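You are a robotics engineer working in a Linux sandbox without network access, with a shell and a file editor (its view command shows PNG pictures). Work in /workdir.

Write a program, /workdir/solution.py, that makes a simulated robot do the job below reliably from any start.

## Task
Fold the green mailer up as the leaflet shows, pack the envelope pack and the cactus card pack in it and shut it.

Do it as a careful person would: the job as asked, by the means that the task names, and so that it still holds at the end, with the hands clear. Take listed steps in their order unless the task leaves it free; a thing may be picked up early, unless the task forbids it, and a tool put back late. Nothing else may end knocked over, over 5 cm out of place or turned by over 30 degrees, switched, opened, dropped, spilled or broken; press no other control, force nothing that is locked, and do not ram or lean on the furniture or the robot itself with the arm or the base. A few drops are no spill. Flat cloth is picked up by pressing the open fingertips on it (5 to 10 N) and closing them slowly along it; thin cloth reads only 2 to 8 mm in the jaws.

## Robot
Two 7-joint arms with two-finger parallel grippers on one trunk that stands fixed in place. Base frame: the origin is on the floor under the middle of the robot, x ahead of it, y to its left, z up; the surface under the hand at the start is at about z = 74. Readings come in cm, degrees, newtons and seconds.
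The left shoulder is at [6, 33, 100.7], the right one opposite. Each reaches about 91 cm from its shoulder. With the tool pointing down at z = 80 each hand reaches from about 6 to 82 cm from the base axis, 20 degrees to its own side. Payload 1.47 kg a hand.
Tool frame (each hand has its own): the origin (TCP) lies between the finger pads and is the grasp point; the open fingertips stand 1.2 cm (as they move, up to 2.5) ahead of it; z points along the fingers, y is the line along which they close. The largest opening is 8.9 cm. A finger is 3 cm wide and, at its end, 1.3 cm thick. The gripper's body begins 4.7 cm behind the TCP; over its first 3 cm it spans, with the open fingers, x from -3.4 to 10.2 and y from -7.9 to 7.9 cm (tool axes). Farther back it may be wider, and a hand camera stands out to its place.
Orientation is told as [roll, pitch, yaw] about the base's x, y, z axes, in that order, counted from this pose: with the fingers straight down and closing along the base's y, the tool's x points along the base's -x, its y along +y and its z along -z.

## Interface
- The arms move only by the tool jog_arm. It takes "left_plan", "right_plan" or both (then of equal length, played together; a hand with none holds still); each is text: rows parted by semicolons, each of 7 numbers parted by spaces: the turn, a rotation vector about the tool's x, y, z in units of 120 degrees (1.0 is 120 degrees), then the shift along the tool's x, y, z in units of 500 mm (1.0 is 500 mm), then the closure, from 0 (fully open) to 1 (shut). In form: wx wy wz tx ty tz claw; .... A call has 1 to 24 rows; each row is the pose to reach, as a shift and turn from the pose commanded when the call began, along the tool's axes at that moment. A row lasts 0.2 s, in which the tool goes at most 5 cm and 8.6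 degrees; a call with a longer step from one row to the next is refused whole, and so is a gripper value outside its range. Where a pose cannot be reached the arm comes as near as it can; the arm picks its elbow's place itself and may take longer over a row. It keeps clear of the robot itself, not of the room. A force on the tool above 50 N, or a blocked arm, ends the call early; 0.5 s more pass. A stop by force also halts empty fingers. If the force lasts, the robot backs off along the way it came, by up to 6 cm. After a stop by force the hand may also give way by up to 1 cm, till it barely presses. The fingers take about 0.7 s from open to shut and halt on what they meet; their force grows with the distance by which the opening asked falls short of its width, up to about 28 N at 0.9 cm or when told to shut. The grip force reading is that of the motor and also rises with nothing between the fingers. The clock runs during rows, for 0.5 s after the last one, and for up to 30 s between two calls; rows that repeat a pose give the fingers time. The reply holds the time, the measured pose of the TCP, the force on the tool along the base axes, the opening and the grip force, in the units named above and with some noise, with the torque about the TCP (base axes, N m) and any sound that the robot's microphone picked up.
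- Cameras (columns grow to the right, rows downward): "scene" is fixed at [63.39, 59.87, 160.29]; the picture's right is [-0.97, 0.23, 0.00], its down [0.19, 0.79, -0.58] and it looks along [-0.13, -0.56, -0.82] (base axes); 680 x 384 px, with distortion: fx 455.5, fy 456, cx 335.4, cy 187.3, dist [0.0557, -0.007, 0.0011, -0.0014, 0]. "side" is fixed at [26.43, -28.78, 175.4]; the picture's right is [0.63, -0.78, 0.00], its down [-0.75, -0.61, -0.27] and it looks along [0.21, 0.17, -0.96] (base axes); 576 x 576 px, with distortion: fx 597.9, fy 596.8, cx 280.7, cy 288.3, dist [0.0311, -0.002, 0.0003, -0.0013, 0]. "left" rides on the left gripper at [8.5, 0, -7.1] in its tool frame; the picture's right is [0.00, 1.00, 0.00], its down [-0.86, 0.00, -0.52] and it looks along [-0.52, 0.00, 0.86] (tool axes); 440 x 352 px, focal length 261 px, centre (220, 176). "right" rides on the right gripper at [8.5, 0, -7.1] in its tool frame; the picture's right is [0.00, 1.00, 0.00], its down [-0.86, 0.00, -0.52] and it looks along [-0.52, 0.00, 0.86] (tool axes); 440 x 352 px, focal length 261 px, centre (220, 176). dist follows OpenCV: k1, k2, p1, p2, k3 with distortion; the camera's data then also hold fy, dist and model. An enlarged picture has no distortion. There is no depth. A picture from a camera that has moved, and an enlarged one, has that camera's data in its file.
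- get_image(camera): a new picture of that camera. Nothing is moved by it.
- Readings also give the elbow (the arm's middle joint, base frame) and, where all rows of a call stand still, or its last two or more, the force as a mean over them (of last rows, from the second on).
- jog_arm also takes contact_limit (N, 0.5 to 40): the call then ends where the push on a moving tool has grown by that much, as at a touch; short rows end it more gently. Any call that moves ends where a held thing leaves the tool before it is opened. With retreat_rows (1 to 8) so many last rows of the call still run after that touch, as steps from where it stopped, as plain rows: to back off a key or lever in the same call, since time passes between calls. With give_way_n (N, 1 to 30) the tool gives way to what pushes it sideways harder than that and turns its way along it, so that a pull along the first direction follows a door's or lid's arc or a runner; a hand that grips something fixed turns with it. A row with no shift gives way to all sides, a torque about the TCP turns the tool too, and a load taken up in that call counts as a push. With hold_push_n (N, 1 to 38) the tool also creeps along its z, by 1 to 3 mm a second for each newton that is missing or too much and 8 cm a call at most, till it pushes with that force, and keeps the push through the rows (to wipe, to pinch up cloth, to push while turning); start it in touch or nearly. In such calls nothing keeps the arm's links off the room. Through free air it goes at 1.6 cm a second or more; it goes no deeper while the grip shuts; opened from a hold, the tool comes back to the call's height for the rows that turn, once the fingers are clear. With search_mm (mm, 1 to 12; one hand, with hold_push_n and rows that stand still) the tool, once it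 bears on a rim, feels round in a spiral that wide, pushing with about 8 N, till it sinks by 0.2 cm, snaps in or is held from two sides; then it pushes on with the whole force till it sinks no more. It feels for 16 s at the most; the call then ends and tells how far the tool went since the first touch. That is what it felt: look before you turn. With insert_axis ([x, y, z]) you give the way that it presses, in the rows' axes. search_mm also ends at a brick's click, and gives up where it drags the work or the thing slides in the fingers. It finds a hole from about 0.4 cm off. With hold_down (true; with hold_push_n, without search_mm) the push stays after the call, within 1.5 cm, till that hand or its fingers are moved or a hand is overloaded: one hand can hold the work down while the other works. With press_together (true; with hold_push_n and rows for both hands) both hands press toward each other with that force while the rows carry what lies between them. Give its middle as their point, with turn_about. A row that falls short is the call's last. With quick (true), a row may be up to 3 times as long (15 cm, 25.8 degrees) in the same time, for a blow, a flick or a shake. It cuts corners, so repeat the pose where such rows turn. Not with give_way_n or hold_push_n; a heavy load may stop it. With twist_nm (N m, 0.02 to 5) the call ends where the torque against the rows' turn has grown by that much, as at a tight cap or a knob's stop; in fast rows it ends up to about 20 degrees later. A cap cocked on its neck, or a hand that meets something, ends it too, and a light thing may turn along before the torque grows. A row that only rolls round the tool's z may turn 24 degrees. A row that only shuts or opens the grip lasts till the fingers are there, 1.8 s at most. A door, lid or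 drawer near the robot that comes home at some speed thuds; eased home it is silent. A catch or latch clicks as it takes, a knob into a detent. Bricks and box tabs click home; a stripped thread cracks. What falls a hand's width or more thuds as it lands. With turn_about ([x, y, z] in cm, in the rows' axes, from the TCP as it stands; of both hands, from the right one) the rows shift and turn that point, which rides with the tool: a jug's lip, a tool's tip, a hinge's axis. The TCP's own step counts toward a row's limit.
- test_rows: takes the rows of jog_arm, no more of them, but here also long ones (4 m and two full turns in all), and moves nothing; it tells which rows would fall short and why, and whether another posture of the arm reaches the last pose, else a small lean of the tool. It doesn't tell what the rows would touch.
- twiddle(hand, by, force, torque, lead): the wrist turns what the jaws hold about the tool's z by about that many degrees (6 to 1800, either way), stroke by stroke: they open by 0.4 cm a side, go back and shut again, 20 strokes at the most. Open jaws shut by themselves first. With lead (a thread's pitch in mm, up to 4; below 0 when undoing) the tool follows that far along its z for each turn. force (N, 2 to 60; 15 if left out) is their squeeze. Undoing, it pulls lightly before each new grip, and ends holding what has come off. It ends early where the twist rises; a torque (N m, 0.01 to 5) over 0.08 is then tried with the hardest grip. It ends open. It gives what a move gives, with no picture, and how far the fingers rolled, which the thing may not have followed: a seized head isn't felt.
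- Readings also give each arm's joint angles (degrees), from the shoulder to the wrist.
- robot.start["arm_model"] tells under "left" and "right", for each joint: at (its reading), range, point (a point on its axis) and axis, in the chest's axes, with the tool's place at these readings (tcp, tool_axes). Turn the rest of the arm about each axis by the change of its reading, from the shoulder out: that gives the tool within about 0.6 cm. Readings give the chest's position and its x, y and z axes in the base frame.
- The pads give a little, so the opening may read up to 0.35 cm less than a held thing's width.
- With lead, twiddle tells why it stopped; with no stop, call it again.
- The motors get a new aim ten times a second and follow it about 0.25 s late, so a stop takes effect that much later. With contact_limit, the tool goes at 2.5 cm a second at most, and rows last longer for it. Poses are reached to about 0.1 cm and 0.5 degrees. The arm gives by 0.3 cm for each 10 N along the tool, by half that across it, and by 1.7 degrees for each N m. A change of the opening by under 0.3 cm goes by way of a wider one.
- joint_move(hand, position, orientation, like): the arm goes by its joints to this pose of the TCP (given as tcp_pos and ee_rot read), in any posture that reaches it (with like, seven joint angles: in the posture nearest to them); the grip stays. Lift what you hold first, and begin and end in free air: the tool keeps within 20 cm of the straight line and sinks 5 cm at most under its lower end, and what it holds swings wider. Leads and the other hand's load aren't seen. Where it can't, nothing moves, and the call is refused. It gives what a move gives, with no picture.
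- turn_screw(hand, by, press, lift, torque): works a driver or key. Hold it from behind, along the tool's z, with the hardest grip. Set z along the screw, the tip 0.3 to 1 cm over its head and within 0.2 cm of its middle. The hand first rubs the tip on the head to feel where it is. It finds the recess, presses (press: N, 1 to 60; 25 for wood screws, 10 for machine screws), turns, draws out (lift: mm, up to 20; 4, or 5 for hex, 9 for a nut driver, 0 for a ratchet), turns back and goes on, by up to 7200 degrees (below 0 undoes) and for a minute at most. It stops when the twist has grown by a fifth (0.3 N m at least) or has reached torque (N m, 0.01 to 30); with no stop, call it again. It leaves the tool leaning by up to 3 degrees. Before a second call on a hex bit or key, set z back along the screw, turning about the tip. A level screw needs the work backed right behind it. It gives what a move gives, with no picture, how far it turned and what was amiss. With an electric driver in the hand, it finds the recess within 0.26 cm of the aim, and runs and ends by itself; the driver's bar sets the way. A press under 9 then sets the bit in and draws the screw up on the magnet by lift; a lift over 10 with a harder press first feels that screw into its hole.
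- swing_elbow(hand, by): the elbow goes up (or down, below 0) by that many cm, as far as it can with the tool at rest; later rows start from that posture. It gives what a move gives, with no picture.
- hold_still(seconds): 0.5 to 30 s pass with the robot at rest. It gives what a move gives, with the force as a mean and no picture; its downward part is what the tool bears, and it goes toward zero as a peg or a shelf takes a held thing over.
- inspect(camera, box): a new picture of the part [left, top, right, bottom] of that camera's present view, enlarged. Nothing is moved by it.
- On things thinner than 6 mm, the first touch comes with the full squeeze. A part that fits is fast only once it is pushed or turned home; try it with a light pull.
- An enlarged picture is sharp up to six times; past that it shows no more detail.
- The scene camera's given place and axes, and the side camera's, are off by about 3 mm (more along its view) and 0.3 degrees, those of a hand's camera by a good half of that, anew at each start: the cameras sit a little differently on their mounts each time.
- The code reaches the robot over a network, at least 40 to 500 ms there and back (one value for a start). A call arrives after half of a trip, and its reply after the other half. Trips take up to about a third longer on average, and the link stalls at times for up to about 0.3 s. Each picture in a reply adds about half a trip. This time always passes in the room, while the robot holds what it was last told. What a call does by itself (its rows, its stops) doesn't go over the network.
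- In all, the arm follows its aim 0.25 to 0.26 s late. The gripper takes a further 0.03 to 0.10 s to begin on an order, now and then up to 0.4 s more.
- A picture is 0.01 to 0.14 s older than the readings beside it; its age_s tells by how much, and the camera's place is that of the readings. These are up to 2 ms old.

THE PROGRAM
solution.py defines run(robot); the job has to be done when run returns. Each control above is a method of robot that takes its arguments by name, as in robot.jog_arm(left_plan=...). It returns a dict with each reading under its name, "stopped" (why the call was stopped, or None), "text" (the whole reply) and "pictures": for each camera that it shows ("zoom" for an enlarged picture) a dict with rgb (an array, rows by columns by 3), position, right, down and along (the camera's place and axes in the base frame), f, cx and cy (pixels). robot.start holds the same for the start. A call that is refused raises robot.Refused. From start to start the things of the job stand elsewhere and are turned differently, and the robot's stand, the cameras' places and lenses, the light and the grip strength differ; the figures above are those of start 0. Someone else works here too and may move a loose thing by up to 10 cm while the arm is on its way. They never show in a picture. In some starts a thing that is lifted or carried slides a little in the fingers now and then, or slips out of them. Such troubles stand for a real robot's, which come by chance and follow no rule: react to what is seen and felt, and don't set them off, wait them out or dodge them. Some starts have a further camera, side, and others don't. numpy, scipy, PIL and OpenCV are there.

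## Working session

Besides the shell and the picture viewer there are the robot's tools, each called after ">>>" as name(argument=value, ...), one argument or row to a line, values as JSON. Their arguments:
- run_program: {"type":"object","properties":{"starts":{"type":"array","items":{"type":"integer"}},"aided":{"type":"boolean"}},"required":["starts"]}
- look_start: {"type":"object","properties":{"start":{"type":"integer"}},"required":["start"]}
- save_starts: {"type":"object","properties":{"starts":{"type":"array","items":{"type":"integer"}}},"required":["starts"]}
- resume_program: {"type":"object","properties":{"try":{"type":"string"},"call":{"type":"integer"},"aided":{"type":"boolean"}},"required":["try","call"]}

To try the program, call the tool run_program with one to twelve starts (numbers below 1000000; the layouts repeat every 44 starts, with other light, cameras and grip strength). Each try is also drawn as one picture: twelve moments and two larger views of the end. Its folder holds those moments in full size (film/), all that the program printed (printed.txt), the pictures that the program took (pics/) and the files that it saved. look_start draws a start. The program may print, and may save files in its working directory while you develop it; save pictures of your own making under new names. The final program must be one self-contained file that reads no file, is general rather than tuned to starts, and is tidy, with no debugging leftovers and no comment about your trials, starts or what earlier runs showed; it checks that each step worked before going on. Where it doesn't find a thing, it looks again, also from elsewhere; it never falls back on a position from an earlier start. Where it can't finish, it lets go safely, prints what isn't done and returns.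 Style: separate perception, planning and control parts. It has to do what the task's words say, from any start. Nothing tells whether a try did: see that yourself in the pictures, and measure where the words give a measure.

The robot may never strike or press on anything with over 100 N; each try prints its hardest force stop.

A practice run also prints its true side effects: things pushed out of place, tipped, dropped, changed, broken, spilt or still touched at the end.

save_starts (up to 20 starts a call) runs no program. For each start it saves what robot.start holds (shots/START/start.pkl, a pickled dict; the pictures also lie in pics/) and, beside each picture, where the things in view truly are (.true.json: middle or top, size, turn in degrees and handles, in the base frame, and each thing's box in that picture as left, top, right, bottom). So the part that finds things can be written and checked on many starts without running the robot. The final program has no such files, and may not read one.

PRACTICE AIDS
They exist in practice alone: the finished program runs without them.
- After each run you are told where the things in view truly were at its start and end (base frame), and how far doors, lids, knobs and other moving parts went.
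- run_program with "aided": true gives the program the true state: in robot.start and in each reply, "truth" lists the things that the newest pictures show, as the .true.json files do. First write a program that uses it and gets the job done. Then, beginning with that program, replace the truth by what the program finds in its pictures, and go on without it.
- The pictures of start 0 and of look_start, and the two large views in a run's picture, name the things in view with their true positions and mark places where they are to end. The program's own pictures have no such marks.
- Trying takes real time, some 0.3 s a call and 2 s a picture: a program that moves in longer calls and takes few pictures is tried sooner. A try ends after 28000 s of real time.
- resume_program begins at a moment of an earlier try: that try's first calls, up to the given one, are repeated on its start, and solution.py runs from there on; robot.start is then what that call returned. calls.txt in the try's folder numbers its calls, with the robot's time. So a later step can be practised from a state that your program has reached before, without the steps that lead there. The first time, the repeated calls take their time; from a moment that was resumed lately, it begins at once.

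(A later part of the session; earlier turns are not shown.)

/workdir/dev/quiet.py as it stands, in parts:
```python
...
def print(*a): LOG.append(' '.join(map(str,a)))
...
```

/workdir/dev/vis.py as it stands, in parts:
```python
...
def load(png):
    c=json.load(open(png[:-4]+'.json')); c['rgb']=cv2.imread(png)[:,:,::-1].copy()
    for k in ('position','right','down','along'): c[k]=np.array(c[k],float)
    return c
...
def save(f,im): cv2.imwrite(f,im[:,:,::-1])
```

```bash
cd /workdir; cat dev/plan.py dev/dbg.py dev/st.py dev/walls.py dev/quiet.py
```

```text
# ---------------------------------------------------------------- planning

RIGHT, BACK, LEFT, FRONT = 0.0, 90.0, 180.0, 270.0
OVERFOLD = 141.0


def direction(bearing):
    return np.array([cos(bearing), sin(bearing), 0.0])


def wall_push(box, bearing, along, out, up, lean):
    """A shut finger that comes from the side `bearing`, with its leading edge `out` from the middle."""
    point = out * direction(bearing) + along * direction(bearing + 90) + up * Z
    return box.pose(point, bearing, lean, bearing, at=(-1.5, 0))


def wall_arc(box, bearing, along, angles, radius=4.7):
    """The finger's way on the outside of the front or back wall as that turns through the angles."""
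    return [wall_push(box, bearing, along, WALL_V + radius * cos(a) + CARD / 2 * sin(a),
                      CARD / 2 + radius * sin(a) - CARD / 2 * cos(a), np.interp(a, (30, 70, 115, 141, 160), (25, 42, 24, 24, 20)))
            for a in angles]


def under_the_lid(box, along):
    """From beside the overhanging tuck flap, up under the lid and in to the back wall."""
    return [wall_push(box, BACK, along, *spot) for spot in (
        (32.0, 4.0, 55), (32.0, -2.3, 55), (26.2, -2.3, 55), (26.0, 1.5, 58), (24.0, 8.0, 65), (20.0, 10.5, 68),
        (15.9, 9.8, 66), (12.3, 7.8, 58), (9.8, 5.9, 48))]


SIGN = {"left": -1, "right": 1}
FINGER = np.array([(x, y * half, -back) for x in (-1.5, 1.5) for y in (-1, 1)
                   for half, back in ((0.65, 0.0), (1.25, 0.9), (1.25, 2.5))])


def mirrored(side, bearing):
    """Bearings are given for the mailer's right side."""
    return bearing if side == "right" else 180 - bearing


def against(box, angles, panel, spot, camera, lean, towards, gap=0.0):
    """A shut finger whose flank lies on the outer face of a panel, at that spot of the flat blank."""
    turn, shift = folded(angles)[panel]
    outward = -turn[:, 2]
    axes = box.axes.T @ box.pose((0, 0, 0), camera, lean, towards).axes
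    standoff = -(FINGER @ axes.T @ outward).min() + CARD / 2 + gap
    return box.pose(turn[:, :2] @ spot + shift + standoff * outward, camera, lean, towards)


def ear_push(box, angles, side, end, angle, gap=0.0):
    name = f"{side} {end} ear"
    if end == "front":
        spot, camera, lean, towards = (EAR_U + 3.4, -8.8), -30.0, 10.0, 10.0
    else:
        spot = (EAR_U + np.interp(angle, (0, 90), (4.2, 3.2)), 8.7)
        camera = towards = np.interp(angle, (0, 60, 150), (0, -25, -58))
        lean = np.interp(angle, (0, 60, 150), (44, 42, 30))
    return against(box, {**angles, name: angle}, name, (SIGN[side] * spot[0], spot[1]),
                   mirrored(side, camera), lean, mirrored(side, towards), gap)


def wall_grip(box, side, opening=0.0):
    """The jaws across the front wall, near that side's end of it."""
    outward = mirrored(side, RIGHT)
    return box.pose((SIGN[side] * 4.3, -WALL_V, 3.0), outward, 26, outward, 1.5).opened(opening)


def rocked(box, pose, side, angle):
    """A pose carried along as the box is rocked about the foot of that side."""
    foot, turn = box.world((SIGN[side] * SIDE_U, 0, 0)), rot(box.axes[:, 1], SIGN[side] * angle)
    return Pose(foot + turn @ (pose.pos - foot), turn @ pose.axes, pose.opening)


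def flap_pose(box, side, out, up, lean, opening, finger):
    """The jaws across a side flap; the place is that of the tip of the "inner" or the "outer" finger."""
    sign = SIGN[side]
    upright = box.pose((0, 0, 0), BACK, 6, FRONT).axes
    axes = rot(box.axes[:, 1], sign * lean) @ upright
    edge = sign * (opening / 2 if finger == "outer" else -opening / 2 - 0.65)
    return Pose(box.world((sign * out, -2.6, up)) - axes @ (0, edge, tip_ahead(opening)), axes, opening)


def flap_lift(box, side):
    return [flap_pose(box, side, *spot, "inner") for spot in (
        (24.0, 1.9, 35, 0), (19.4, 1.9, 35, 0), (18.2, 4.5, 42, 0), (16.0, 6.8, 50, 1.5), (13.0, 8.0, 55, 4.0))]


def flap_roll(box, side):
    return [flap_pose(box, side, *spot, "outer") for spot in (
        (12.3, 3.8, 58, 4.6), (9.35, 3.8, 58, 4.6), (9.3, 4.2, 30, 4.0), (9.3, 3.6, 10, 3.6), (9.3, 2.6, 0, 2.4),
        (9.3, 2.4, 0, 1.2))]


np.set_printoptions(precision=2, suppress=True, linewidth=200)
TRUTH, SEEN = {}, {}
def truth(reply):
    T = {t['name'].replace('green mailer ', ''): t for t in reply.get('truth', [])}
    TRUTH.update(T)
    return T
def short(n): return ''.join(w[0] for w in n.split()) if ' ' in n else n
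def state(reply):
    T = truth(reply); m = T.get('green mailer', {})
    out = ''
    p = (m.get('centre'), m.get('yaw'), m.get('tilt'))
    if m and (SEEN.get('p') is None or np.abs(np.r_[p[0], p[1] / 5, p[2] / 5] - SEEN['p']).max() > .25):
        SEEN['p'] = np.r_[p[0], p[1] / 5, p[2] / 5]; out = '%s %s %s ' % p
    for n, t in T.items():
        if 'now' in t and abs(t['now'] - SEEN.get(n, 0)) > 1.5: SEEN[n] = t['now']; out += '%s=%.0f ' % (short(n), t['now'])
    return out
def true_frame(A, cams=('side', 'scene')):
    for cam in cams:
        try: T = truth(A.robot.get_image(camera=cam))
        except A.robot.Refused: continue
        if 'green mailer' in T: break
    m = T['green mailer']; yaw = m['yaw']
    for n, off in (('back wall', 0), ('front wall', 180), ('left outer wall', -90), ('right outer wall', 90)):
        if n in T and min(abs(T[n]['axis'][0]), abs(T[n]['axis'][1])) < .5:
            yaw = wrap(math.degrees(math.atan2(T[n]['axis'][1], T[n]['axis'][0])) + off); break
    return Frame(m['centre'][0], m['centre'][1], 74.0, yaw)
def note(A):
    return ' | '.join(l[:240] for l in A.reading['text'].split('\n') if not l.startswith(('t:', 'left_', 'right_', 'chest')) and 'joints allow' not in l and 'stops so far' not in l and l.strip())
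def show(A, B, tag, hands=HANDS, joints=False):
    s = '%s t=%.0f' % (tag, A.reading['t'])
    for h in hands:
        s += ' %s%s F%s w%.1f' % (h[0].upper(), B.local(A.measured(h).tip()).round(1), (B.axes.T @ A.force(h)).round(1), A.reading[h + '_grip_width'])
        if joints: s += ' ' + str(np.round(A.reading[h + '_joint angles']).astype(int))
    print(s, state(A.reading), note(A))
def snap(A, B, cam='side', span=26, centre=(0, 0, 5)):
    c = A.robot.start['pictures'].get(cam) or A.robot.get_image(camera=cam)['pictures'][cam]
    d = B.world(centre) - np.array(c['position']); z = d @ np.array(c['along'])
    x, y = c['f'] * (d @ np.array(c['right'])) / z + c['cx'], c['f'] * (d @ np.array(c['down'])) / z + c['cy']
    r = c['f'] * span / z; H, W = c['rgb'].shape[:2]
    reply = A.robot.inspect(camera=cam, box=[int(max(0, x - r)), int(max(0, y - r)), int(min(W, x + r)), int(min(H, y + r))])
    print('   snap', state(reply))
def resume(robot):
    pics=robot.start.get('pictures',{}); robot.start=robot.hold_still(seconds=.5); robot.start['pictures']={}
    A=Arms(robot); truth(robot.start)
    for h in HANDS:
        if A.aim[h].opening<.5: A.aim[h]=A.aim[h].opened(0)
    return A
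def drag(A,goal):
    for k in range(6):
        B=true_frame(A); turn=wrap(goal.yaw-B.yaw); print('drag',B.origin,B.yaw)
        if abs(turn)<5 and np.linalg.norm(B.origin-goal.origin)<.8: return B
        at=(0,17.5,CARD) if abs(turn)>25 else (0,9,CARD)
        share=min(1,50/max(abs(turn),1))
        mid=Frame(*(B.origin+share*(goal.origin-B.origin)),B.yaw+share*turn)
        cam=min((90,270),key=lambda c:abs(wrist_twist('left',B.pose(at,c+turn*share*.7))))
        p=B.pose(at,cam,opening=FULL_OPENING)
        A.travel('left',p.moved(Z*.6),80); A.press('left',10); dz=A.aim['left'].pos[2]-p.pos[2]
        path=[]
        for s in np.linspace(0,1,7)[1:]:
            G=Frame(*(B.origin+s*share*(goal.origin-B.origin)),B.yaw+s*share*turn)
            path.append(Pose(p.pos+1.15*(G.pose(at,cam,opening=FULL_OPENING).pos-p.pos)+Z*dz,rot(Z,1.4*s*share*turn)@p.axes,FULL_OPENING))
        print(A.move({'left':path},speed=5,spin=25,hold_push_n=10))
        A.go('left',A.aim['left'].moved(Z*3))
    return true_frame(A)

def back_wall(A):
    B=true_frame(A)
    path=under_the_lid(B,2)
    A.travel('left',path[0],92)
    hold=B.pose((-2,-4.9,CARD),FRONT,32,FRONT,6.0,at=(1.5,0))
    A.travel('right',hold.moved(Z*.8),90); A.press('right',16); show(A,B,'hold',joints=True)
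    for p in path[1:]:
        A.go('left',p,speed=10); show(A,B,'lid',['left'])
    for a in ((70,80,90),(100,110,120),(130,136,141,141,141)):
        A.go('left',*wall_arc(B,BACK,2,a),speed=6); show(A,B,'arc%d'%a[-1])
    A.wait(20)
    A.go('left',*wall_arc(B,BACK,2,(130,110,90,75)),wall_push(B,BACK,2,13,5,42),speed=10); show(A,B,'back')
    A.go('right',A.aim['right'].moved(Z*3),A.aim['right'].moved(B.axes@(0,-12,10)))
    A.go('left',wall_push(B,BACK,2,22,10,42))

UP = {'back': 81, 'front': 90}
def park(A,h,B):
    A.travel(h,B.pose((SIGN[h]*26,-3,22),mirrored(h,RIGHT)),102)
def front_wall(A):
    B=true_frame(A)
    hold=B.pose((9.5,1.4,CARD),FRONT,6,FRONT,FULL_OPENING)
    A.travel('left',hold.moved(Z*.8),103); A.press('left',22); show(A,B,'hold',joints=True)
    u=3
    A.travel('right',wall_push(B,FRONT,-u,13.0,.8,0),88)
    for k in range(2):
        A.go('right',wall_push(B,FRONT,-u,12.8+.5*k,.6,0),speed=8)
        t=A.press('right',0); z=B.local(t.tip())[2]; show(A,B,'down',['right'])
        print(A.move({'right':[wall_push(B,FRONT,-u,11.55-.15*k,z,0)]*3},speed=2.5,hold_push_n=2)); show(A,B,'slid')
        r=5.65-.15*k
        A.go('right',*[wall_push(B,FRONT,-u,WALL_V+r*cos(a),z+r*sin(a),0) for a in range(5,46,5)],speed=4); show(A,B,'arc')
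        A.go('right',wall_push(B,FRONT,-u,13.5,4,0),speed=8); show(A,B,'off',['right'])
    u=-6
    A.go('right',wall_push(B,FRONT,u,14,2.5,25),wall_push(B,FRONT,u,13,1.6,25),wall_push(B,FRONT,u,10.4,1.6,25),speed=6); show(A,B,'under',['right'])
    for a in ((30,45,60),(70,80,90,100,110,120),(130,136,141,141,141)):
        A.go('right',*wall_arc(B,FRONT,u,a),speed=6); show(A,B,'arc%d'%a[-1],['right'])
    A.wait(20); show(A,B,'held')
    A.go('right',*wall_arc(B,FRONT,u,(130,110,90,75)),wall_push(B,FRONT,u,13,5,42),speed=10); show(A,B,'back',['right'])
    A.go('left',A.aim['left'].moved(Z*12))
    A.travel('right',Frame(35,-30,74,0).pose((0,0,22),270),96)
def carry(A,G):
    B=true_frame(A)
    grip=lambda F,o:F.pose((2,-WALL_V,3),RIGHT,opening=1.5).opened(o)
    A.travel('left',grip(B,4),92); A.go('left',grip(B,0)); show(A,B,'gripped',['left'])
    A.go('left',*[grip(Frame(*(B.origin+s*(G.origin-B.origin)),B.yaw+s*wrap(G.yaw-B.yaw)),0) for s in np.linspace(0,1,7)[1:]],speed=12,spin=30)
    A.go('left',grip(G,4)); A.go('left',grip(G,4).moved(Z*8)); show(A,G,'carried',['left'])
def grip_wall(A,B,h):
    g=wall_grip(B,h,4); A.travel(h,g.moved(-6*g.axes[:,2]),95); A.go(h,g,speed=10); A.go(h,g.opened(0)); show(A,B,'grip',[h],True)
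def release(A,B,h):
    g=A.aim[h].opened(4); A.go(h,g); A.go(h,g.moved(-7*g.axes[:,2]))
def ears(A,B,h):
    for end in ('back','front'):
        first=ear_push(B,UP,h,end,0,1.2)
        A.travel(h,first.moved(-8*first.axes[:,2]),90); A.go(h,first,speed=12)
        A.go(h,*[ear_push(B,UP,h,end,a) for a in (0,20,40,60,80,100,120,135,150,150,150)],speed=8); show(A,B,end+' ear',[h],True)
        p=ear_push(B,UP,h,end,80); A.go(h,*[ear_push(B,UP,h,end,a) for a in (120,100,80)],p.moved(-8*p.axes[:,2]),speed=12); show(A,B,'off',[h])
def flap(A,B,h):
    o=other(h); g=A.aim[o]; lift=flap_lift(B,h)
    A.travel(h,lift[0].moved(Z*5),92); A.go(h,lift[0],speed=8)
    A.go(o,rocked(B,g,o,11),speed=5,spin=15); show(A,B,'rocked')
    A.go(h,lift[1],speed=8); show(A,B,'under',[h])
    A.move({h:[lift[2]],o:[g]},speed=5,spin=15); show(A,B,'down')
    for p in lift[3:]+flap_roll(B,h):
        A.go(h,p,speed=6,spin=30); show(A,B,'flap',[h])
    snap(A,B,span=16)
    A.go(h,flap_pose(B,h,9.05,2.4,0,0.5,'outer').opened(0)); A.wait(.5); show(A,B,'pinch')
    A.go(h,A.aim[h].opened(3)); A.go(h,A.aim[h].moved(Z*8)); show(A,B,'off',[h])
    snap(A,B,span=16)
def chain_push(B,along,hinge,angle,radius,lean):
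    return wall_push(B,BACK,along,hinge+radius*cos(angle),radius*sin(angle),lean)
def back_wall(A):
    B=true_frame(A); u=-2
    path=[wall_push(B,BACK,u,*s) for s in ((32,4,55),(32,-2.3,55),(26.2,-2.3,55),(26,1.5,58),(24,9,68),(20.5,10.2,72))]
    A.travel('left',path[0],92)
    hold=B.pose((2,-8.3,CARD),FRONT,32,FRONT,6.0,at=(1.5,0))
    A.travel('right',hold.moved(Z*.8),90); A.press('right',14); show(A,B,'hold',['right'])
    A.go('left',*path[1:],speed=10); show(A,B,'lid',['left'])
    tip=lambda a:chain_push(B,u,-WALL_V,a,np.interp(a,(21,70,88),(28.2,27.8,27.5)),np.interp(a,(21,45,70,88),(72,72,58,52)))
    for a in ((28,35,42,49,56,63,70),(76,82,88)):
        A.go('left',*map(tip,a),speed=14); show(A,B,'tip',['left'])
    A.go('left',*map(tip,(80,70,60,50,40,30)),wall_push(B,BACK,u,19.4,8.6,64),speed=16); show(A,B,'down',['left'])
    inner=hold.moved(B.axes@(0,4.1,0))
    A.go('right',hold.moved(Z*2.5),inner.moved(Z*2.5),inner.moved(Z*.9),speed=7); show(A,B,'free',['right'])
    A.press('right',15); show(A,B,'hold',['right'],True)
    up=lambda a:chain_push(B,u,WALL_V,a,np.interp(a,(32,100),(16,16.6)),np.interp(a,(32,60,100),(64,64,50)))
    for a in ((40,50,60,70),(80,90,100)):
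        A.go('left',*map(up,a),speed=10); show(A,B,'up',['left'])
    A.go('left',chain_push(B,u,WALL_V,97,10,44),*wall_arc(B,BACK,u,(95,)),speed=8); show(A,B,'slid',['left'])
    for a in ((100,110,120),(130,136,141,141,141)):
        A.go('left',*wall_arc(B,BACK,u,a),speed=6); show(A,B,'arc%d'%a[-1],['left'])
    A.wait(20); show(A,B,'held')
    A.go('left',*wall_arc(B,BACK,u,(130,110,90,75)),wall_push(B,BACK,u,13,5,42),speed=10); show(A,B,'back',['left'])
    A.go('right',A.aim['right'].moved(Z*3),A.aim['right'].moved(B.axes@(0,-10,12)))
    A.go('left',wall_push(B,BACK,u,22,10,42))
def front_wall(A):
    B=true_frame(A); u=-6
    A.travel('right',wall_push(B,FRONT,u,14,1.6,25),88)
    hold=B.pose((9.5,1.4,CARD),FRONT,6,FRONT,FULL_OPENING)
    A.travel('left',hold.moved(Z*.8),103); A.press('left',18); show(A,B,'hold',['left'],joints=True)
    A.go('right',wall_push(B,FRONT,u,10.4,1.6,25),speed=6); show(A,B,'under',['right'])
    for a in ((30,45,60),(70,80,90,100,110,120),(130,136,141,141,141)):
        A.go('right',*wall_arc(B,FRONT,u,a),speed=6); show(A,B,'arc%d'%a[-1],['right'])
    A.wait(20); show(A,B,'held')
    A.go('right',*wall_arc(B,FRONT,u,(130,110,90,75)),wall_push(B,FRONT,u,13,5,42),speed=10); show(A,B,'back',['right'])
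    A.go('left',A.aim['left'].moved(Z*12))
    A.travel('right',Frame(35,-30,74,0).pose((0,0,22),270),96)

import builtins
LOG=[]; ARMS=[]
_init=Arms.__init__
def _i(self,r): _init(self,r); ARMS.append(self)
Arms.__init__=_i
def print(*a): LOG.append(' '.join(map(str,a)))
_run=run
def run(robot):
    try: _run(robot)
    except Exception as e:
        import traceback; LOG.append(' < '.join('%s:%d'%(f.name,f.lineno) for f in traceback.extract_tb(e.__traceback__)[::-1])+' '+repr(e)[:400]+' || '+(note(ARMS[-1]) if ARMS else ''))
    finally:
        open('log.txt','w').write('\n'.join(LOG)+'\n'); builtins.print(LOG[-1][-300:])
```

```bash
cd /workdir; cat dev/e12.py dev/e13.py dev/e15.py dev/e16.py; cat mk.sh lg.sh zs.py
```

```text
def tipped(box,pose,angle):
    foot,turn=box.world((0,WALL_V,0)),rot(box.axes[:,0],-angle)
    return Pose(foot+turn@(pose.pos-foot),turn@pose.axes,pose.opening)
def flap_pose(box, side, out, up, lean, opening, finger, v=-3.0):
    sign = SIGN[side]
    upright = box.pose((0, 0, 0), BACK, 10, FRONT).axes
    axes = rot(box.axes[:, 1], sign * lean) @ upright
    edge = sign * (opening / 2 if finger == "outer" else -opening / 2 - 0.65)
    return Pose(box.world((sign * out, v, up)) - axes @ (0, edge, tip_ahead(opening)), axes, opening)
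def arc(B,h,a,op=0,t=0): return tipped(B,flap_pose(B,h,SIDE_U+8.15*cos(a),8.15*sin(a),58,op,'inner'),t)
def lift(A,B,h):
    o=other(h); g=A.aim[o]; T=36
    fp=lambda u,w,t=T:tipped(B,flap_pose(B,h,u,w,58,0,'inner'),t)
    A.travel(h,fp(24.5,3.2,t=0),92)
    A.move({o:[tipped(B,g,a) for a in (12,24,T)],h:[fp(24.5,w,t=t) for w,t in ((1.5,12),(-.6,24),(-2.9,T))]},speed=8,spin=25); show(A,B,'tipped')
    for s in ((17.7,-2.9),(17.3,.6)):
        A.go(h,fp(*s),speed=8); show(A,B,'under',[h])
    A.move({h:[arc(B,h,12,t=24),arc(B,h,20,t=12),arc(B,h,28)],o:[tipped(B,g,a) for a in (24,12,0)]},speed=8,spin=25); show(A,B,'down')
def roll(A,B,h):
    A.go(h,*[arc(B,h,*s) for s in ((40,0),(55,.5),(70,2),(83,3.6),(95,4.6))],speed=6); show(A,B,'up')
    for p in flap_roll(B,h)[1:]:
        A.go(h,p,speed=6,spin=30); show(A,B,'flap',[h])
        if np.linalg.norm(A.force(h))>8: break
    else:
        A.go(h,flap_pose(B,h,9.05,2.4,0,0.5,'outer').opened(0)); show(A,B,'pinch')
    snap(A,B,'scene',span=14)
    A.go(h,A.aim[h].opened(3)); A.go(h,A.aim[h].moved(Z*8)); show(A,B,'off',[h])
    snap(A,B,span=14)
def ear_hold(A,B,h):
    up=B.pose((SIGN[h]*9.2,2.2,2.4),BACK if h=='left' and 0 else FRONT,20,FRONT,1.0)
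    if abs(wrist_twist(h,up))>150: up=B.pose((SIGN[h]*9.2,2.2,2.4),BACK,32,FRONT,1.0)
    p=tipped(B,up,24).opened(4)
    A.travel(h,p.moved(-5*p.axes[:,2]),92); A.go(h,p,speed=8); A.go(h,p.opened(0)); show(A,B,'ear',[h],True)
    A.go(h,*[tipped(B,up,a).opened(0) for a in (16,8,3)],speed=4); show(A,B,'upright',[h])
    A.press(h,9); show(A,B,'pressed',[h])
def front_wall(A):
    B=true_frame(A); u=-6
    A.travel('right',wall_push(B,FRONT,u,14,1.6,25),88)
    hold=B.pose((9.5,2.0,CARD),FRONT,9,FRONT,FULL_OPENING)
    A.travel('left',hold.moved(Z*.8),103); A.press('left',18); show(A,B,'hold',['left'],joints=True)
    A.go('right',wall_push(B,FRONT,u,10.4,1.6,25),speed=6)
    for a in ((30,45,60,70,80,90,100,110,120,130,141),(150,156,161,161,161)):
        A.go('right',*wall_arc(B,FRONT,u,a),speed=6 if a[0]<100 else 2); show(A,B,'arc%d'%a[-1],['right'])
    A.wait(25); show(A,B,'held')
    A.go('right',*wall_arc(B,FRONT,u,(150,130,110,90,75)),wall_push(B,FRONT,u,13,5,42),speed=10); show(A,B,'back',['right'])
    A.go('left',A.aim['left'].moved(Z*12))
    A.travel('right',Frame(35,-30,74,0).pose((0,0,22),270),96)
def ears(A,B,h):
    for end in ('back','front'):
        a0=(0,) if end=='back' else (-40,-20,0)
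        first=ear_push(B,UP,h,end,a0[0],1.2)
        A.travel(h,first.moved(-8*first.axes[:,2]),90); A.go(h,first,speed=12)
        A.go(h,*[ear_push(B,UP,h,end,a) for a in a0+(20,40,60,80,100,120,135,150,150,150)],speed=8); show(A,B,end+' ear',[h])
        p=ear_push(B,UP,h,end,80); A.go(h,*[ear_push(B,UP,h,end,a) for a in (120,100,80)],p.moved(-8*p.axes[:,2]),speed=12)
def ear_grip(B,h,bw,ear,opening):
    turn,shift=folded({'back':bw,h+' back ear':ear})[h+' back ear']
    spot=turn[:,:2]@(SIGN[h]*(EAR_U+3.8),WALL_V+2.4)+shift
    out=mirrored(h,270+90-ear)
    up=B.pose(folded({'back':90,h+' back ear':ear})[h+' back ear'][0][:,:2]@(SIGN[h]*(EAR_U+3.8),WALL_V+2.4)+folded({'back':90,h+' back ear':ear})[h+' back ear'][1],out,15,out,1.0)
    return tipped(B,up,90-bw).opened(opening)
def ear_hold(A,B,h):
    p=ear_grip(B,h,68,72,4)
    A.travel(h,p.moved(-5*p.axes[:,2]),92); A.go(h,p,speed=8); A.go(h,p.opened(0)); show(A,B,'ear',[h],True)
    A.go(h,*[ear_grip(B,h,a,e,0) for a,e in ((74,66),(81,60),(87,55))],speed=4); show(A,B,'upright',[h])
    A.press(h,9); show(A,B,'pressed',[h])
def roll(A,B,h):
    A.go(h,*[arc(B,h,*s) for s in ((40,0),(55,.5),(70,2),(83,3.6),(95,4.6))],speed=6); show(A,B,'up')
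    for p in flap_roll(B,h)[1:]:
        A.go(h,p,speed=6,spin=30); show(A,B,'flap')
        if np.linalg.norm(A.force(h))>8: break
    else:
        A.go(h,flap_pose(B,h,9.05,2.4,0,0.5,'outer').opened(0)); show(A,B,'pinch')
    A.robot.inspect(camera=other(h),box=[0,0,440,352])
    A.go(h,A.aim[h].opened(3)); A.go(h,A.aim[h].moved(Z*8)); show(A,B,'off',[h])
    snap(A,B,span=14)
def fly(A,h,goal,via=(),high=106):
    start=A.aim[h]
    if start.pos[2]<high-3: A.go(h,start.moved(Z*(high-start.pos[2])).opened(start.opening),speed=24.5)
    first=(list(via)+[goal])[0]; above=first.moved(Z*max(0,high-first.pos[2])); s=SIGN[h]; t=A.reading['t']; q0=np.round(A.reading[h+'_joint angles'])
    like=[s*arm_bearing(h,above),10,0,120,0,55,-s*wrist_twist(h,above)]
    A.reading=A.robot.joint_move(hand=h,position=list(above.pos),orientation=list(Rotation.from_matrix(above.axes@TOOL_DOWN).as_euler('xyz',degrees=True)),like=like)
    A.aim[h]=above.opened(A.aim[h].opening); m=A.measured(h)
    if abs(A.reading[h+'_joint angles'][6])>150 or note(A): print('  fly',h,q0,np.round(A.reading[h+'_joint angles']),'%.1fs err %.2f %.1f'%(A.reading['t']-t,np.linalg.norm(m.pos-above.pos),turn_between(m.axes,above.axes)),note(A))
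    A.go(h,*via,goal,speed=24.5)
def park(A,h,B=None):
    fly(A,h,Frame(34,-SIGN[h]*36,74,0).pose((0,0,30),-SIGN[h]*60,opening=A.aim[h].opening))
def grip_wall(A,B,h):
    g=wall_grip(B,h,4); fly(A,h,g.moved(-6*g.axes[:,2])); A.go(h,g,speed=10); A.go(h,g.opened(0)); show(A,B,'grip',[h],True)
def ears(A,B,h):
    for end in ('back','front'):
        a0=(0,) if end=='back' else (-30,-15,0)
        first=ear_push(B,UP,h,end,a0[0],1.2); near=first.moved(-8*first.axes[:,2])
        fly(A,h,near) if end=='back' else A.travel(h,near,90)
        A.go(h,first,speed=12)
        A.go(h,*[ear_push(B,UP,h,end,a) for a in a0+(20,40,60,80,100,120,135,150,150,150)],speed=8); show(A,B,end+' ear',[h],True)
        p=ear_push(B,UP,h,end,80); A.go(h,*[ear_push(B,UP,h,end,a) for a in (120,100,80)],p.moved(-8*p.axes[:,2]),speed=12)
def flap_pose(box, side, out, up, lean, opening, finger, v=-2.8):
    sign = SIGN[side]
    axes = rot(box.axes[:, 1], sign * lean) @ box.pose((0, 0, 0), BACK, 7, FRONT).axes
    edge = sign * (opening / 2 if finger == "outer" else -opening / 2 - 0.65)
    return Pose(box.world((sign * out, v, up)) - axes @ (0, edge, tip_ahead(opening)), axes, opening)
def rocked(box, pose, side, angle, foot):
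    foot, turn = box.world((SIGN[side] * foot, 0, 0)), rot(box.axes[:, 1], SIGN[side] * angle)
    return Pose(foot + turn @ (pose.pos - foot), turn @ pose.axes, pose.opening)
def at_flap(B,h,r,n,rock,wall,finger,opening=4.2,lean=58):
    a=rock+wall
    return flap_pose(B,h,-SIDE_U+2*SIDE_U*cos(rock)+r*cos(a)-n*sin(a),2*SIDE_U*sin(rock)+r*sin(a)+n*cos(a),lean,opening,finger)
def flap(A,B,h,foot):
    o=other(h); g=A.aim[o]; R=25
    fly(A,h,at_flap(B,h,15.5,-1.5,R,0,'inner'))
    A.go(o,*[rocked(B,g,o,a,foot) for a in (8,16,R)],speed=5,spin=20); show(A,B,'rocked')
    A.go(h,*[at_flap(B,h,r,n,R,0,'inner') for r,n in ((10.3,-1.5),(10,.8),(8.4,3))],speed=8); show(A,B,'tilt',[h])
    A.go(h,*[at_flap(B,h,r,n,R,0,'inner') for r,n in ((6.4,3.85),(4.6,3.85))],speed=8); show(A,B,'fold',[h])
    A.move({o:[rocked(B,g,o,a,foot) for a in (R,16,8,0)],h:[at_flap(B,h,5,0,a,w,'outer') for a,w in ((R,10),(16,24),(8,38),(0,52))]},speed=6,spin=20); show(A,B,'down')
    A.go(h,*[at_flap(B,h,r,-.1,0,w,'outer',op) for r,w,op in ((4.7,65,4.2),(4.3,78,4.4),(3.9,88,4.6))],speed=6); show(A,B,'up',[h],True)
    for p in flap_roll(B,h)[2:]:
        A.go(h,p,speed=6,spin=30); show(A,B,'flap',[h])
        if np.linalg.norm(A.force(h))>8: break
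    else:
        A.go(h,flap_pose(B,h,9.1,1.0,0,0.5,'outer').opened(0)); show(A,B,'pinch',joints=True)
def move_pack(A,name,to,h='right',height=0):
    truth(A.robot.get_image(camera='scene')); t=TRUTH[name]; P=Frame(*t['centre'][:2],74,t['yaw'])
    cam=min((0,180),key=lambda c:max(abs(wrist_twist(h,F.pose((0,0,0),c))) for F in (P,to))) if not height else 180
    lean=12 if height else 0; cam0=min((0,180),key=lambda c:abs(wrap(P.yaw+c-150))) if height else cam
    g=P.pose((0,0,.35+lean*.026),cam0,lean,cam0,opening=t['size'][1]); fly(A,h,g.opened(FULL_OPENING).moved(Z*4)); A.go(h,g.opened(FULL_OPENING),speed=8); A.go(h,g.opened(0)); show(A,P,'pack',[h])
    p=to.pose((0,0,.35+lean*.026+height),cam,lean,cam,opening=t['size'][1]).opened(0)
    A.travel(h,p.moved(Z*.7),88); A.touch(h,p.moved(-Z*.5)); show(A,to,'put',[h]); A.go(h,A.aim[h].opened(t['size'][1]+1.6)); A.go(h,A.aim[h].moved(Z*9))
def ear_hold(A,B,h):
    p=ear_grip(B,h,70,74,4)
    fly(A,h,p.moved(-5*p.axes[:,2])); A.go(h,p,speed=8); A.go(h,p.opened(0))
    A.go(h,*[ear_grip(B,h,a,74,0) for a in (78,87)],speed=4)
    A.press(h,9); show(A,B,'pressed',[h],True)
def look(A,B,h,point,bearing,slope,dist):
    along=-(direction(bearing)*cos(slope)+Z*sin(slope))
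    axes=B.pose((0,0,0),bearing,90-slope-31.3+0,bearing).axes if 0 else B.pose((0,0,0),bearing,58.7-slope,bearing).axes
    return Pose(B.world(np.array(point)-dist*along)-axes@(8.5,0,-7.1),axes,FULL_OPENING)
def zoom(A,h,B,point,r):
    c=A.robot.get_image(camera=h)['pictures'][h]
    d=B.world(point)-np.array(c['position']); z=d@np.array(c['along'])
    x,y=c['f']*(d@np.array(c['right']))/z+c['cx'],c['f']*(d@np.array(c['down']))/z+c['cy']; k=c['f']*r/z
    A.robot.inspect(camera=h,box=[int(max(0,x-k)),int(max(0,y-k*.8)),int(min(440,x+k)),int(min(352,y+k*.8))])
def ear_grip(B,h,bw,ear,opening):
    turn,shift=folded({'back':90,h+' back ear':ear})[h+' back ear']
    out=mirrored(h,270+90-ear)
    return tipped(B,B.pose(turn[:,:2]@(SIGN[h]*(EAR_U+4.3),WALL_V+2.6)+shift,out+180,30,out,1.0),90-bw).opened(opening)
def flap_roll(box, side):
    return [flap_pose(box, side, *spot, "outer") for spot in (
        (12.3, 3.8, 58, 4.6), (9.35, 3.8, 58, 4.6), (9.3, 4.2, 30, 4.0), (9.3, 3.6, 10, 3.6), (9.3, 2.6, 0, 2.4), (9.3, 1.6, 0, 1.8))]
def ang():
    g=lambda n,d:TRUTH.get(n,{}).get('now',d)
    return g('back wall',87),g('lid',-6)
def lid_pose(B,h,bw,psi,u,s,n,opening,finger=0):
    turn=rot(X,psi-90); out=mirrored(h,RIGHT)
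    point=np.array((0,WALL_V+6*cos(bw),CARD/2+6*sin(bw)))+turn@(SIGN[h]*u,-(n-finger*opening/2),s)
    axes=B.axes@turn@B.axes.T@B.pose((0,0,0),out,65,out).axes
    return Pose(B.world(point)-axes[:,2]*tip_ahead(opening),axes,opening)
def wing(A,B,h,bw,psi):
    P=lambda u,n,op,f=1,s=7.3:lid_pose(B,h,bw,psi,u,s,n,op,f)
    A.go(h,P(18,-2.5,4.4),P(11.8,-2.5,4.4),speed=12)
    A.go(h,P(11.8,-.7,4.4),P(11.4,1.2,4.4),P(10.6,2.3,4.4),P(9,3.2,4.4),speed=6); show(A,B,'wing',[h],True)
    A.go(h,P(7.2,3.2,4.4),P(5.9,2.3,3.4),P(5.6,1.3,2.2),P(5.6,.15,.6,0).opened(0),speed=5); show(A,B,'pinched')
def lid(A,B):
    snap(A,B,'scene',span=16); snap(A,B,span=16); bw,l=ang(); psi=bw+l; print(bw,l)
    fly(A,'left',lid_pose(B,'left',bw,psi,16,11.7,0,4)); A.go('left',lid_pose(B,'left',bw,psi,7.1,7.6,0,4),speed=8); A.go('left',lid_pose(B,'left',bw,psi,7.1,7.6,0,.3).opened(0)); show(A,B,'lid held',['left'],True)
    T=lambda a,gap=0:against(B,{'back':bw,'lid':l,'tuck':a},'tuck',(5.2,TUCK_V+3.8),RIGHT,65,RIGHT,gap)
    fly(A,'right',T(0,1.5).moved(-7*T(0).axes[:,2])); A.go('right',T(0,1.5),speed=10)
    A.go('right',*map(T,(0,20,40,60,80,100,118,118)),speed=7); show(A,B,'tuck',joints=True)
    A.go('right',T(100),T(80),T(70).moved(-10*T(0).axes[:,2]),speed=10); show(A,B,'off',['right'])
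    wing(A,B,'right',bw,psi)
    A.go('left',lid_pose(B,'left',bw,psi,7.1,7.6,0,3)); A.go('left',lid_pose(B,'left',bw,psi,17,11.7,0,4),speed=12)
    wing(A,B,'left',bw,psi); snap(A,B,'scene',span=16)
    H=lambda h,p,n=.15,op=.6,u=5.6:lid_pose(B,h,bw,p,u,7.3+(u-5.6)*.3,n,op).opened(0 if op<1 else op)
    A.move({h:[H(h,p) for p in (90,105,120,135)] for h in HANDS},speed=6,spin=20); show(A,B,'lowered',joints=True)
    A.go('right',H('right',135,-.5,2)); A.go('right',H('right',135,-.5,2,16),speed=8); show(A,B,'let go',['right'])
    K=lambda p,a,r,gap=0:against(B,{'back':bw,'lid':p-bw,'tuck':a},'tuck',(-1.5,TUCK_V+r),-45,45,-45,gap)
    fly(A,'right',K(135,55,4.4,2.5),high=100)
    for steps in (((135,60,4.4),(137,80,4.4),(141,100,4.4),(147,112,4.2)),((153,112,3.5),(159,106,2.4))):
        A.move({'right':[K(*s) for s in steps],'left':[H('left',s[0]) for s in steps]},speed=4,spin=15); show(A,B,'tucked',joints=True)
    D=lambda p,gap=0:against(B,{'back':bw,'lid':p-bw},'lid',(0,LID_V+9.3),-45,25,-45,gap)
    A.go('right',K(159,106,2.4,2),K(159,106,-3,2),D(159,1.5),D(159,.1),speed=8); show(A,B,'on top'); snap(A,B,span=14)
    A.go('left',H('left',159,-.6,2)); A.go('left',H('left',159,-.6,2,16),speed=6); show(A,B,'let go')
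    A.go('right',D(166),D(172),D(176),speed=3); show(A,B,'down',['right']); A.press('right',6); show(A,B,'shut',['right']); A.wait(15)
    A.go('right',A.aim['right'].moved(Z*10),speed=6); show(A,B,'off',[]); park(A,'left'); park(A,'right'); snap(A,B,span=14); A.wait(30); snap(A,B,'scene',span=14)
def run(robot):
    A=resume(robot)
    A.go('left',A.aim['left'].moved(Z*12))
    move_pack(A,'cactus card pack',Frame(37,-29,74,0)); move_pack(A,'envelope pack',Frame(51,-29,74,0)); park(A,'right')
    carry(A,Frame(45,3,74,-90))
    B=true_frame(A); grip_wall(A,B,'left'); B=true_frame(A); ears(A,B,'right'); release(A,B,'left'); park(A,'left')
    B=true_frame(A); grip_wall(A,B,'right'); B=true_frame(A); ears(A,B,'left'); ear_hold(A,B,'left')
    release(A,B,'right'); B=true_frame(A)
    flap(A,B,'right',9.9)
    release(A,B,'left'); B=true_frame(A)
    flap(A,B,'left',SIDE_U)
    release(A,B,'left'); park(A,'left',B); release(A,B,'right'); B=true_frame(A)
    fly(A,'right',look(A,B,'right',(-8.6,-2,4),RIGHT,45,24)); zoom(A,'right',B,(-8.6,0,2),7)
    for k,name in enumerate(('envelope pack','cactus card pack')):
        park(A,'right'); move_pack(A,name,Frame(*B.world((0,.3,0)),B.yaw+90),height=.15+1.6*k)
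    park(A,'right'); B=true_frame(A); lid(A,B)
#!/bin/bash
# ./mk.sh a b c  -> solution.py from dev/a.py dev/b.py ...
cd /workdir; for f in "$@"; do cat dev/$f.py; done > solution.py; python3 -c "import ast;ast.parse(open('solution.py').read())"
#!/bin/bash
cd /workdir; d=$(ls -d runs/* | tail -1); n=$(basename $d | cut -d_ -f1); for x in runs/${n}_*; do echo "== $x"; tail -n +${1:-1} $x/log.txt | cut -c1-${2:-190}; done; python3 zs.py ${3:-3} $n 2>/dev/null; date +%H:%M
import glob,sys
from PIL import Image
fs=[f for d in sys.argv[2:] for f in sorted(glob.glob(f'runs/{d}*/pics/*zoom*.png'))]
n=int(sys.argv[1]); w=min(520,1300//n)
im=Image.new('RGB',(w*n,w*((len(fs)+n-1)//n)))
for i,f in enumerate(fs):
    a=Image.open(f); k=w/max(a.size); im.paste(a.resize((int(a.width*k),int(a.height*k)),Image.LANCZOS).point(lambda v:255*(v/255)**.7),(w*(i%n),w*(i//n)))
im.save('v/a.png')
```

```bash
cd /workdir; cat runs/039*/log.txt | cut -c1-220 | sed -n 10,50p; ls runs/039*/pics | head -50; python3 - <<'E'
import json
t=json.load(open('shots/0/pics/000_side.true.json')) if __import__('os').path.exists('shots/0/pics/000_side.true.json') else None
import glob; print(glob.glob('shots/0/**',recursive=True))
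for x in t if isinstance(t,list) else t.get('things',t): print(x)
E
```

```text
grip t=268 R[ 4.4 -5.8  3. ] F[ 0.1 -0.2 -0.3] w0.2 [ 27  10  13 141  57  21  76] rfe=77  
back ear t=276 L[-6.8  3.6  3.3] F[-0.3  0.2  0.2] w0.0 [ 23  18  12 127 142  -7  38] lbe=141 bw=70  
front ear t=285 L[-6.7 -3.   2.9] F[0.  0.3 0.1] w0.0 [-22  14  50 140  -2  28 149] lfe=148 lbe=73 bw=68  
pressed t=302 L[-10.    2.    2.9] F[-1.3 -2.9  8.7] w0.2 [ 62  12 -36 155 -11 -13  23] lfe=76 bw=86  
rocked t=312 L[-11.1   1.7   2.5] F[0.7 0.1 5.2] w0.2 R[23.7 -2.9 10.7] F[-0.2 -0.1 -0.4] w4.2 [45.2, 3.8, 77.8] -89.0 24 low=24 fw=86  
tilt t=314 R[15.2 -2.8 11.6] F[ 1.4 -0.4  0. ] w4.1 riw=4 rwt=5 row=22  
fold t=316 R[11.4 -2.8 10.8] F[0.6 0.7 0. ] w4.1 rwt=2 row=46 riw=1 rfe=80 rbe=82  
down t=318 L[-10.2   1.9   2.9] F[-0.9  0.1  7.2] w0.2 R[11.  -2.7  5.7] F[-0.1 -0.3  0.1] w4.1 [44.9, 3.4, 74.3] -92.0 2 lbe=76 low=10 rfe=88 row=85 rbe=89 bw=88  
up t=320 R[ 8.2 -2.9  5.9] F[ 2.7 -1.   1. ] w4.7 [ 46  13 -30 146 102  57 -67] [44.6, 3.6, 74.2] -95.0 1 rwt=36 lbe=79 rfe=92 row=90 riw=10  
flap t=322 R[ 7.9 -2.5  5.5] F[6.4 1.4 2.5] w4.0 rwt=78 rfe=89 row=87 riw=28 rlw=8 bw=86  
flap t=324 R[ 7.5 -2.9  4. ] F[-0.1  0.4  0.7] w3.6 [44.9, 3.6, 74.1] -93.0 0 rwt=92 riw=39 row=88 rlw=12  
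flap t=325 R[ 8.2 -2.7  2.6] F[-1.2  1.8  0.5] w2.4 rwt=96 riw=64 lbe=76  
flap t=325 R[ 8.  -2.7  1.9] F[-3.8  1.1  5.3] w1.8 [45.0, 3.3, 74.1] -92.0 0 riw=66 rwt=98  
pinch t=327 L[-10.1   1.9   2.9] F[1.2 0.7 6.3] w0.2 [ 60  12 -32 155  -5 -13  18] R[ 8.7 -2.6  1.9] F[ 2.2 -4.5 19.2] w0.6 [ 81  18 -41 137  16  25  29] riw=107 rwt=73  
rocked t=339 L[-23.5  -2.9  10.6] F[-0.8  0.5  0.2] w4.2 R[ 9.6 -2.3  1.7] F[ 4.5 -0.1 16.4] w0.6 [45.0, 2.6, 78.0] -90.0 25 riw=103 rwt=77 lid=-7  
tilt t=341 L[-15.2  -2.7  11.7] F[-1.2  1.2 -0.3] w4.2 row=90 liw=3 lwt=4 low=18 lbe=73  
fold t=343 L[-11.5  -2.8  10.8] F[-0.4  0.4 -0.1] w4.2 [45.0, 2.6, 78.1] -91.0 27 lwt=1 low=42 liw=1 lfe=81 lbe=80 bw=84  
down t=345 L[-11.2  -2.8   5.8] F[-0.3  0.2  0.2] w4.2 R[ 8.6 -2.2  1.9] F[-1.7  1.4 17.1] w0.6 [45.0, 3.6, 74.3] -91.0 1 riw=102 rwt=79 lfe=89 low=89 lbe=89  
up t=347 L[-8.2 -2.8  5.8] F[-3.1  0.5  1.7] w4.7 [ 25  11 -20 148  90  59 -68] lwt=44 lfe=116 low=93 liw=10 lbe=113  
flap t=348 L[-7.7 -2.9  5.2] F[-2.3  0.4  0.9] w4.0 lwt=82 lfe=94 low=91 lbe=93  
flap t=350 L[-7.6 -2.8  3.9] F[-0.8 -0.1  2.2] w3.6 lfe=91 lwt=88 liw=35  
flap t=352 L[-8.2 -2.9  2.7] F[-2.9  0.6  3.4] w2.3 riw=100 rwt=80 lwt=90 liw=66  
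flap t=352 L[-8.5 -2.8  1.6] F[-1.3  0.9  3.2] w1.7 lfe=90 liw=76 lbe=91  
pinch t=354 L[-9.  -2.8  1.6] F[-6.7 -3.5 16.5] w0.7 [ 46   8 -15 146  -4  21  34] R[ 8.8 -2.2  1.8] F[-0.7  2.1 16.1] w0.6 [ 77  17 -37 137  13  24  32] liw=108 lwt=72  
  fly right [ -7. -39.   0. 137.   0.  82.  54.] [  38.  -18.  -28.  121.  -11.   64. -166.] 5.1s err 0.07 0.4 
pack t=383 R[ 0.1 -0.   0.6] F[-0.2 -0.3  1.6] w5.7 [44.9, 3.3, 74.1] -91.0 0 rwt=83 riw=97 lwt=50  
put t=388 R[0.1 0.  1.4] F[-0.   0.1  0.6] w5.7 [45.3, 6.0, 74.1] -82.0 0 riw=94 rwt=86 lfe=82 lbe=82 liw=57 low=48  stopped in row 3 (right hand): the force on the tool changed by as much as was asked; the commanded pos
pack t=406 R[-0.1  0.1  0.7] F[-0.2 -0.2 -0.3] w5.4 rlw=14  
put t=411 R[-0.   0.1  2.6] F[ 0.7 -0.3  0.3] w5.4  stopped in row 5 (right hand): the force on the tool changed by as much as was asked; the commanded pose now lies on the row's line, as far along as the tool got
   snap 
   snap 
84.0 -6.4
lid held t=426 L[-7.2  8.1 13.6] F[ 0.4 -0.1  0.1] w0.2 [-37  22  36 126  65  62  56]  
tuck t=434 L[-7.   8.1 13.5] F[ 0.6 -1.7 -0.5] w0.2 [-37  22  35 126  64  62  56] R[ 5.3  4.9 17.9] F[0.5 0.3 3.2] w0.0 [-36  31  60 119  56  47  57] [44.6, 6.4, 74.2] -85.0 1 llw=3 tf=117 lid=-6  
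off t=436 R[14.2  6.4 24.8] F[-0.4  0.1 -0.8] w0.0 [45.1, 6.2, 74.1] -83.0 0 llw=1 tf=59  
wing t=440 R[ 9.1  7.1 13.4] F[1.1 0.9 0.4] w4.4 [-33  42  51 109  43  54  71] rlw=82  
pinched t=443 L[-7.1  8.2 13.5] F[1.1 2.1 1.3] w0.2 R[ 5.4  7.9 13.2] F[-1.2 -1.6  0.4] w0.6 rlw=172  
wing t=449 L[-8.9  7.  13.4] F[-1.1  0.2 -0.2] w4.5 [-40  20  35 128  65  64  54] llw=92 liw=59 lwt=51  
pinched t=452 L[-5.6  7.7 13.3] F[-0.7  1.3 -0.2] w0.7 R[ 5.6  7.9 13.2] F[0.  0.1 1.1] w0.6 llw=172 lid=-8 lwt=50  
   snap 
lowered t=455 L[-5.7  1.2 11.1] F[ 1.9  0.  -0.2] w0.7 [-38   6  41 154 110  60 -29] R[ 5.5  1.1 11.2] F[-0.7 -0.6  2.7] w0.6 [-55  68  82 137  75   3 -23] [45.5, 6.0, 74.1] -82.0 0 liw=64 lid=46 lbe=85 lwt=54  
104_scene.json
104_scene.png
116_scene.json
116_scene.png
131_side.json
131_side.png
139_side.json
139_side.png
146_side.json
146_side.png
164_side.json
164_side.png
170_side.json
170_side.png
196_side.json
196_side.png
213_side.json
213_side.png
236_side.json
236_side.png
240_right.json
240_right.png
241_zoom.json
241_zoom.png
245_scene.json
245_scene.png
259_scene.json
259_scene.png
273_side.json
273_side.png
274_scene.json
274_scene.png
275_zoom.json
275_zoom.png
276_side.json
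276_side.png
277_zoom.json
277_zoom.png
296_scene.json
296_scene.png
297_zoom.json
297_zoom.png
307_side.json
307_side.png
308_zoom.json
308_zoom.png
325_side.json
325_side.png
326_zoom.json
326_zoom.png
['shots/0/', 'shots/0/start.pkl', 'shots/0/pics', 'shots/0/pics/000_scene.png', 'shots/0/pics/000_left.json', 'shots/0/pics/000_left.png', 'shots/0/pics/000_side.true.json', 'shots/0/pics/000_scene.json', 'shots/0/pics/000_scene.true.json', 'shots/0/pics/000_right.true.json', 'shots/0/pics/000_right.png', 'shots/0/pics/000_left.true.json', 'shots/0/pics/000_side.json', 'shots/0/pics/000_right.json', 'shots/0/pics/000_side.png']
{'name': 'green mailer', 'centre': [51.8, 8.9, 74.2], 'size': [18.1, 11.7, 0.2], 'yaw': 4.0, 'tilt': 0, 'foot_top_z': [74.0, 74.3], 'box': [154, 156, 264, 266]}
{'name': 'envelope pack', 'centre': [59.1, -14.4, 74.8], 'size': [9.2, 5.8, 1.6], 'yaw': 133.0, 'tilt': 0, 'foot_top_z': [74.0, 75.6], 'box': [335, 237, 363, 270]}
{'name': 'green mailer inside', 'top': [51.8, 9.3, 74.3], 'size': [14.2, 9.1], 'yaw': 4.0}
{'name': 'cactus card pack', 'centre': [39.2, -22.9, 74.9], 'size': [8.8, 5.5, 1.8], 'yaw': 137.0, 'tilt': 0, 'foot_top_z': [74.0, 75.8], 'box': [274, 358, 331, 393]}
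{'name': 'green mailer left back ear', 'centre': [39.8, 16.7, 74.1], 'handles': [[37.7, 16.1, 74.1]], 'moves': 'turns', 'axis': [-0.08, 1.0, 0.0], 'pivot': [42.3, 17.1, 74.1], 'now': 0.1, 'shut_open': [90.0, 0.0], 'box': [117, 212, 153, 252]}
{'name': 'green mailer left outer wall', 'centre': [39.8, 7.9, 74.1], 'moves': 'turns', 'axis': [-0.08, 1.0, 0.0], 'pivot': [42.8, 8.2, 74.1], 'now': 0.3, 'shut_open': [90.0, 0.0], 'box': [131, 230, 205, 293]}
{'name': 'green mailer back wall', 'centre': [51.1, 17.7, 74.2], 'moves': 'turns', 'axis': [1.0, 0.08, 0.01], 'pivot': [51.4, 14.7, 74.2], 'now': -0.1, 'shut_open': [90.0, 0.0], 'box': [128, 140, 213, 230]}
{'name': 'green mailer left wall top', 'centre': [36.5, 7.7, 74.1], 'moves': 'turns', 'axis': [-0.08, 1.0, 0.0], 'pivot': [36.8, 7.7, 74.1], 'now': 0.1, 'shut_open': [90.0, 0.0], 'box': [132, 257, 184, 294]}
{'name': 'green mailer left inner wall', 'centre': [33.4, 7.4, 74.1], 'handles': [[31.2, 7.3, 74.1]], 'moves': 'turns', 'axis': [-0.08, 1.0, 0.0], 'pivot': [36.3, 7.7, 74.1], 'now': 0.1, 'shut_open': [90.0, 0.0], 'box': [112, 260, 182, 320]}
{'name': 'green mailer left lid wing', 'centre': [40.0, 25.8, 74.1], 'handles': [[37.8, 26.8, 74.1]], 'moves': 'turns', 'axis': [-0.08, 1.0, 0.0], 'pivot': [42.3, 25.7, 74.1], 'now': 0.3, 'shut_open': [90.0, 0.0], 'box': [72, 178, 129, 218]}
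{'name': 'green mailer left front ear', 'centre': [41.1, -0.7, 74.1], 'handles': [[39.0, -0.4, 74.1]], 'moves': 'turns', 'axis': [-0.08, 1.0, 0.0], 'pivot': [43.7, -0.7, 74.1], 'now': 0.1, 'shut_open': [90.0, 0.0], 'box': [191, 265, 233, 303]}
{'name': 'green mailer lid', 'centre': [50.5, 26.4, 74.2], 'moves': 'turns', 'axis': [1.0, 0.08, 0.01], 'pivot': [50.9, 20.7, 74.2], 'now': -0.0, 'shut_open': [90.0, 0.0], 'box': [81, 115, 185, 210]}
{'name': 'green mailer front wall', 'centre': [52.5, 0.1, 74.2], 'moves': 'turns', 'axis': [-1.0, -0.08, -0.01], 'pivot': [52.3, 3.0, 74.2], 'now': 0.0, 'shut_open': [90.0, 0.0], 'box': [206, 189, 273, 283]}
{'name': 'green mailer right back ear', 'centre': [62.6, 18.4, 74.2], 'handles': [[64.6, 18.2, 74.3]], 'moves': 'turns', 'axis': [0.08, -1.0, 0.0], 'pivot': [60.0, 18.4, 74.2], 'now': -0.0, 'shut_open': [90.0, 0.0], 'box': [188, 123, 227, 156]}
{'name': 'green mailer right outer wall', 'centre': [63.9, 9.8, 74.3], 'moves': 'turns', 'axis': [0.08, -1.0, 0.0], 'pivot': [60.9, 9.6, 74.2], 'now': 0.7, 'shut_open': [90.0, 0.0], 'box': [213, 131, 284, 189]}
{'name': 'green mailer right lid wing', 'centre': [60.9, 27.4, 74.2], 'handles': [[63.0, 28.8, 74.2]], 'moves': 'turns', 'axis': [0.08, -1.0, 0.0], 'pivot': [58.7, 27.0, 74.2], 'now': -0.0, 'shut_open': [90.0, 0.0], 'box': [141, 97, 187, 142]}
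```

```bash
cd /workdir; python3 - <<'E'
from PIL import Image
import glob
a=Image.open(glob.glob('runs/039*/pics/241_zoom.png')[0]); print(a.size)
a=a.resize((a.width*2,a.height*2),Image.LANCZOS).point(lambda v:255*(v/255)**.55); a.save('v/b.png')
E
cat runs/039*/pics/241_zoom.json; ls runs/039*; grep -il click runs/*/*.txt | head
```

```text
(440, 352)
{"position": [42.78, -5.19, 94.7], "right": [-0.9999, 0.0104, 0.0002], "down": [0.0075, 0.7118, 0.7023], "along": [0.0071, 0.7023, -0.7119], "f": 792.5, "cx": 285.2, "cy": 207.9, "age_s": 0.132}calls.txt
film
film.png
log.txt
pics
printed.txt
solution.py
```

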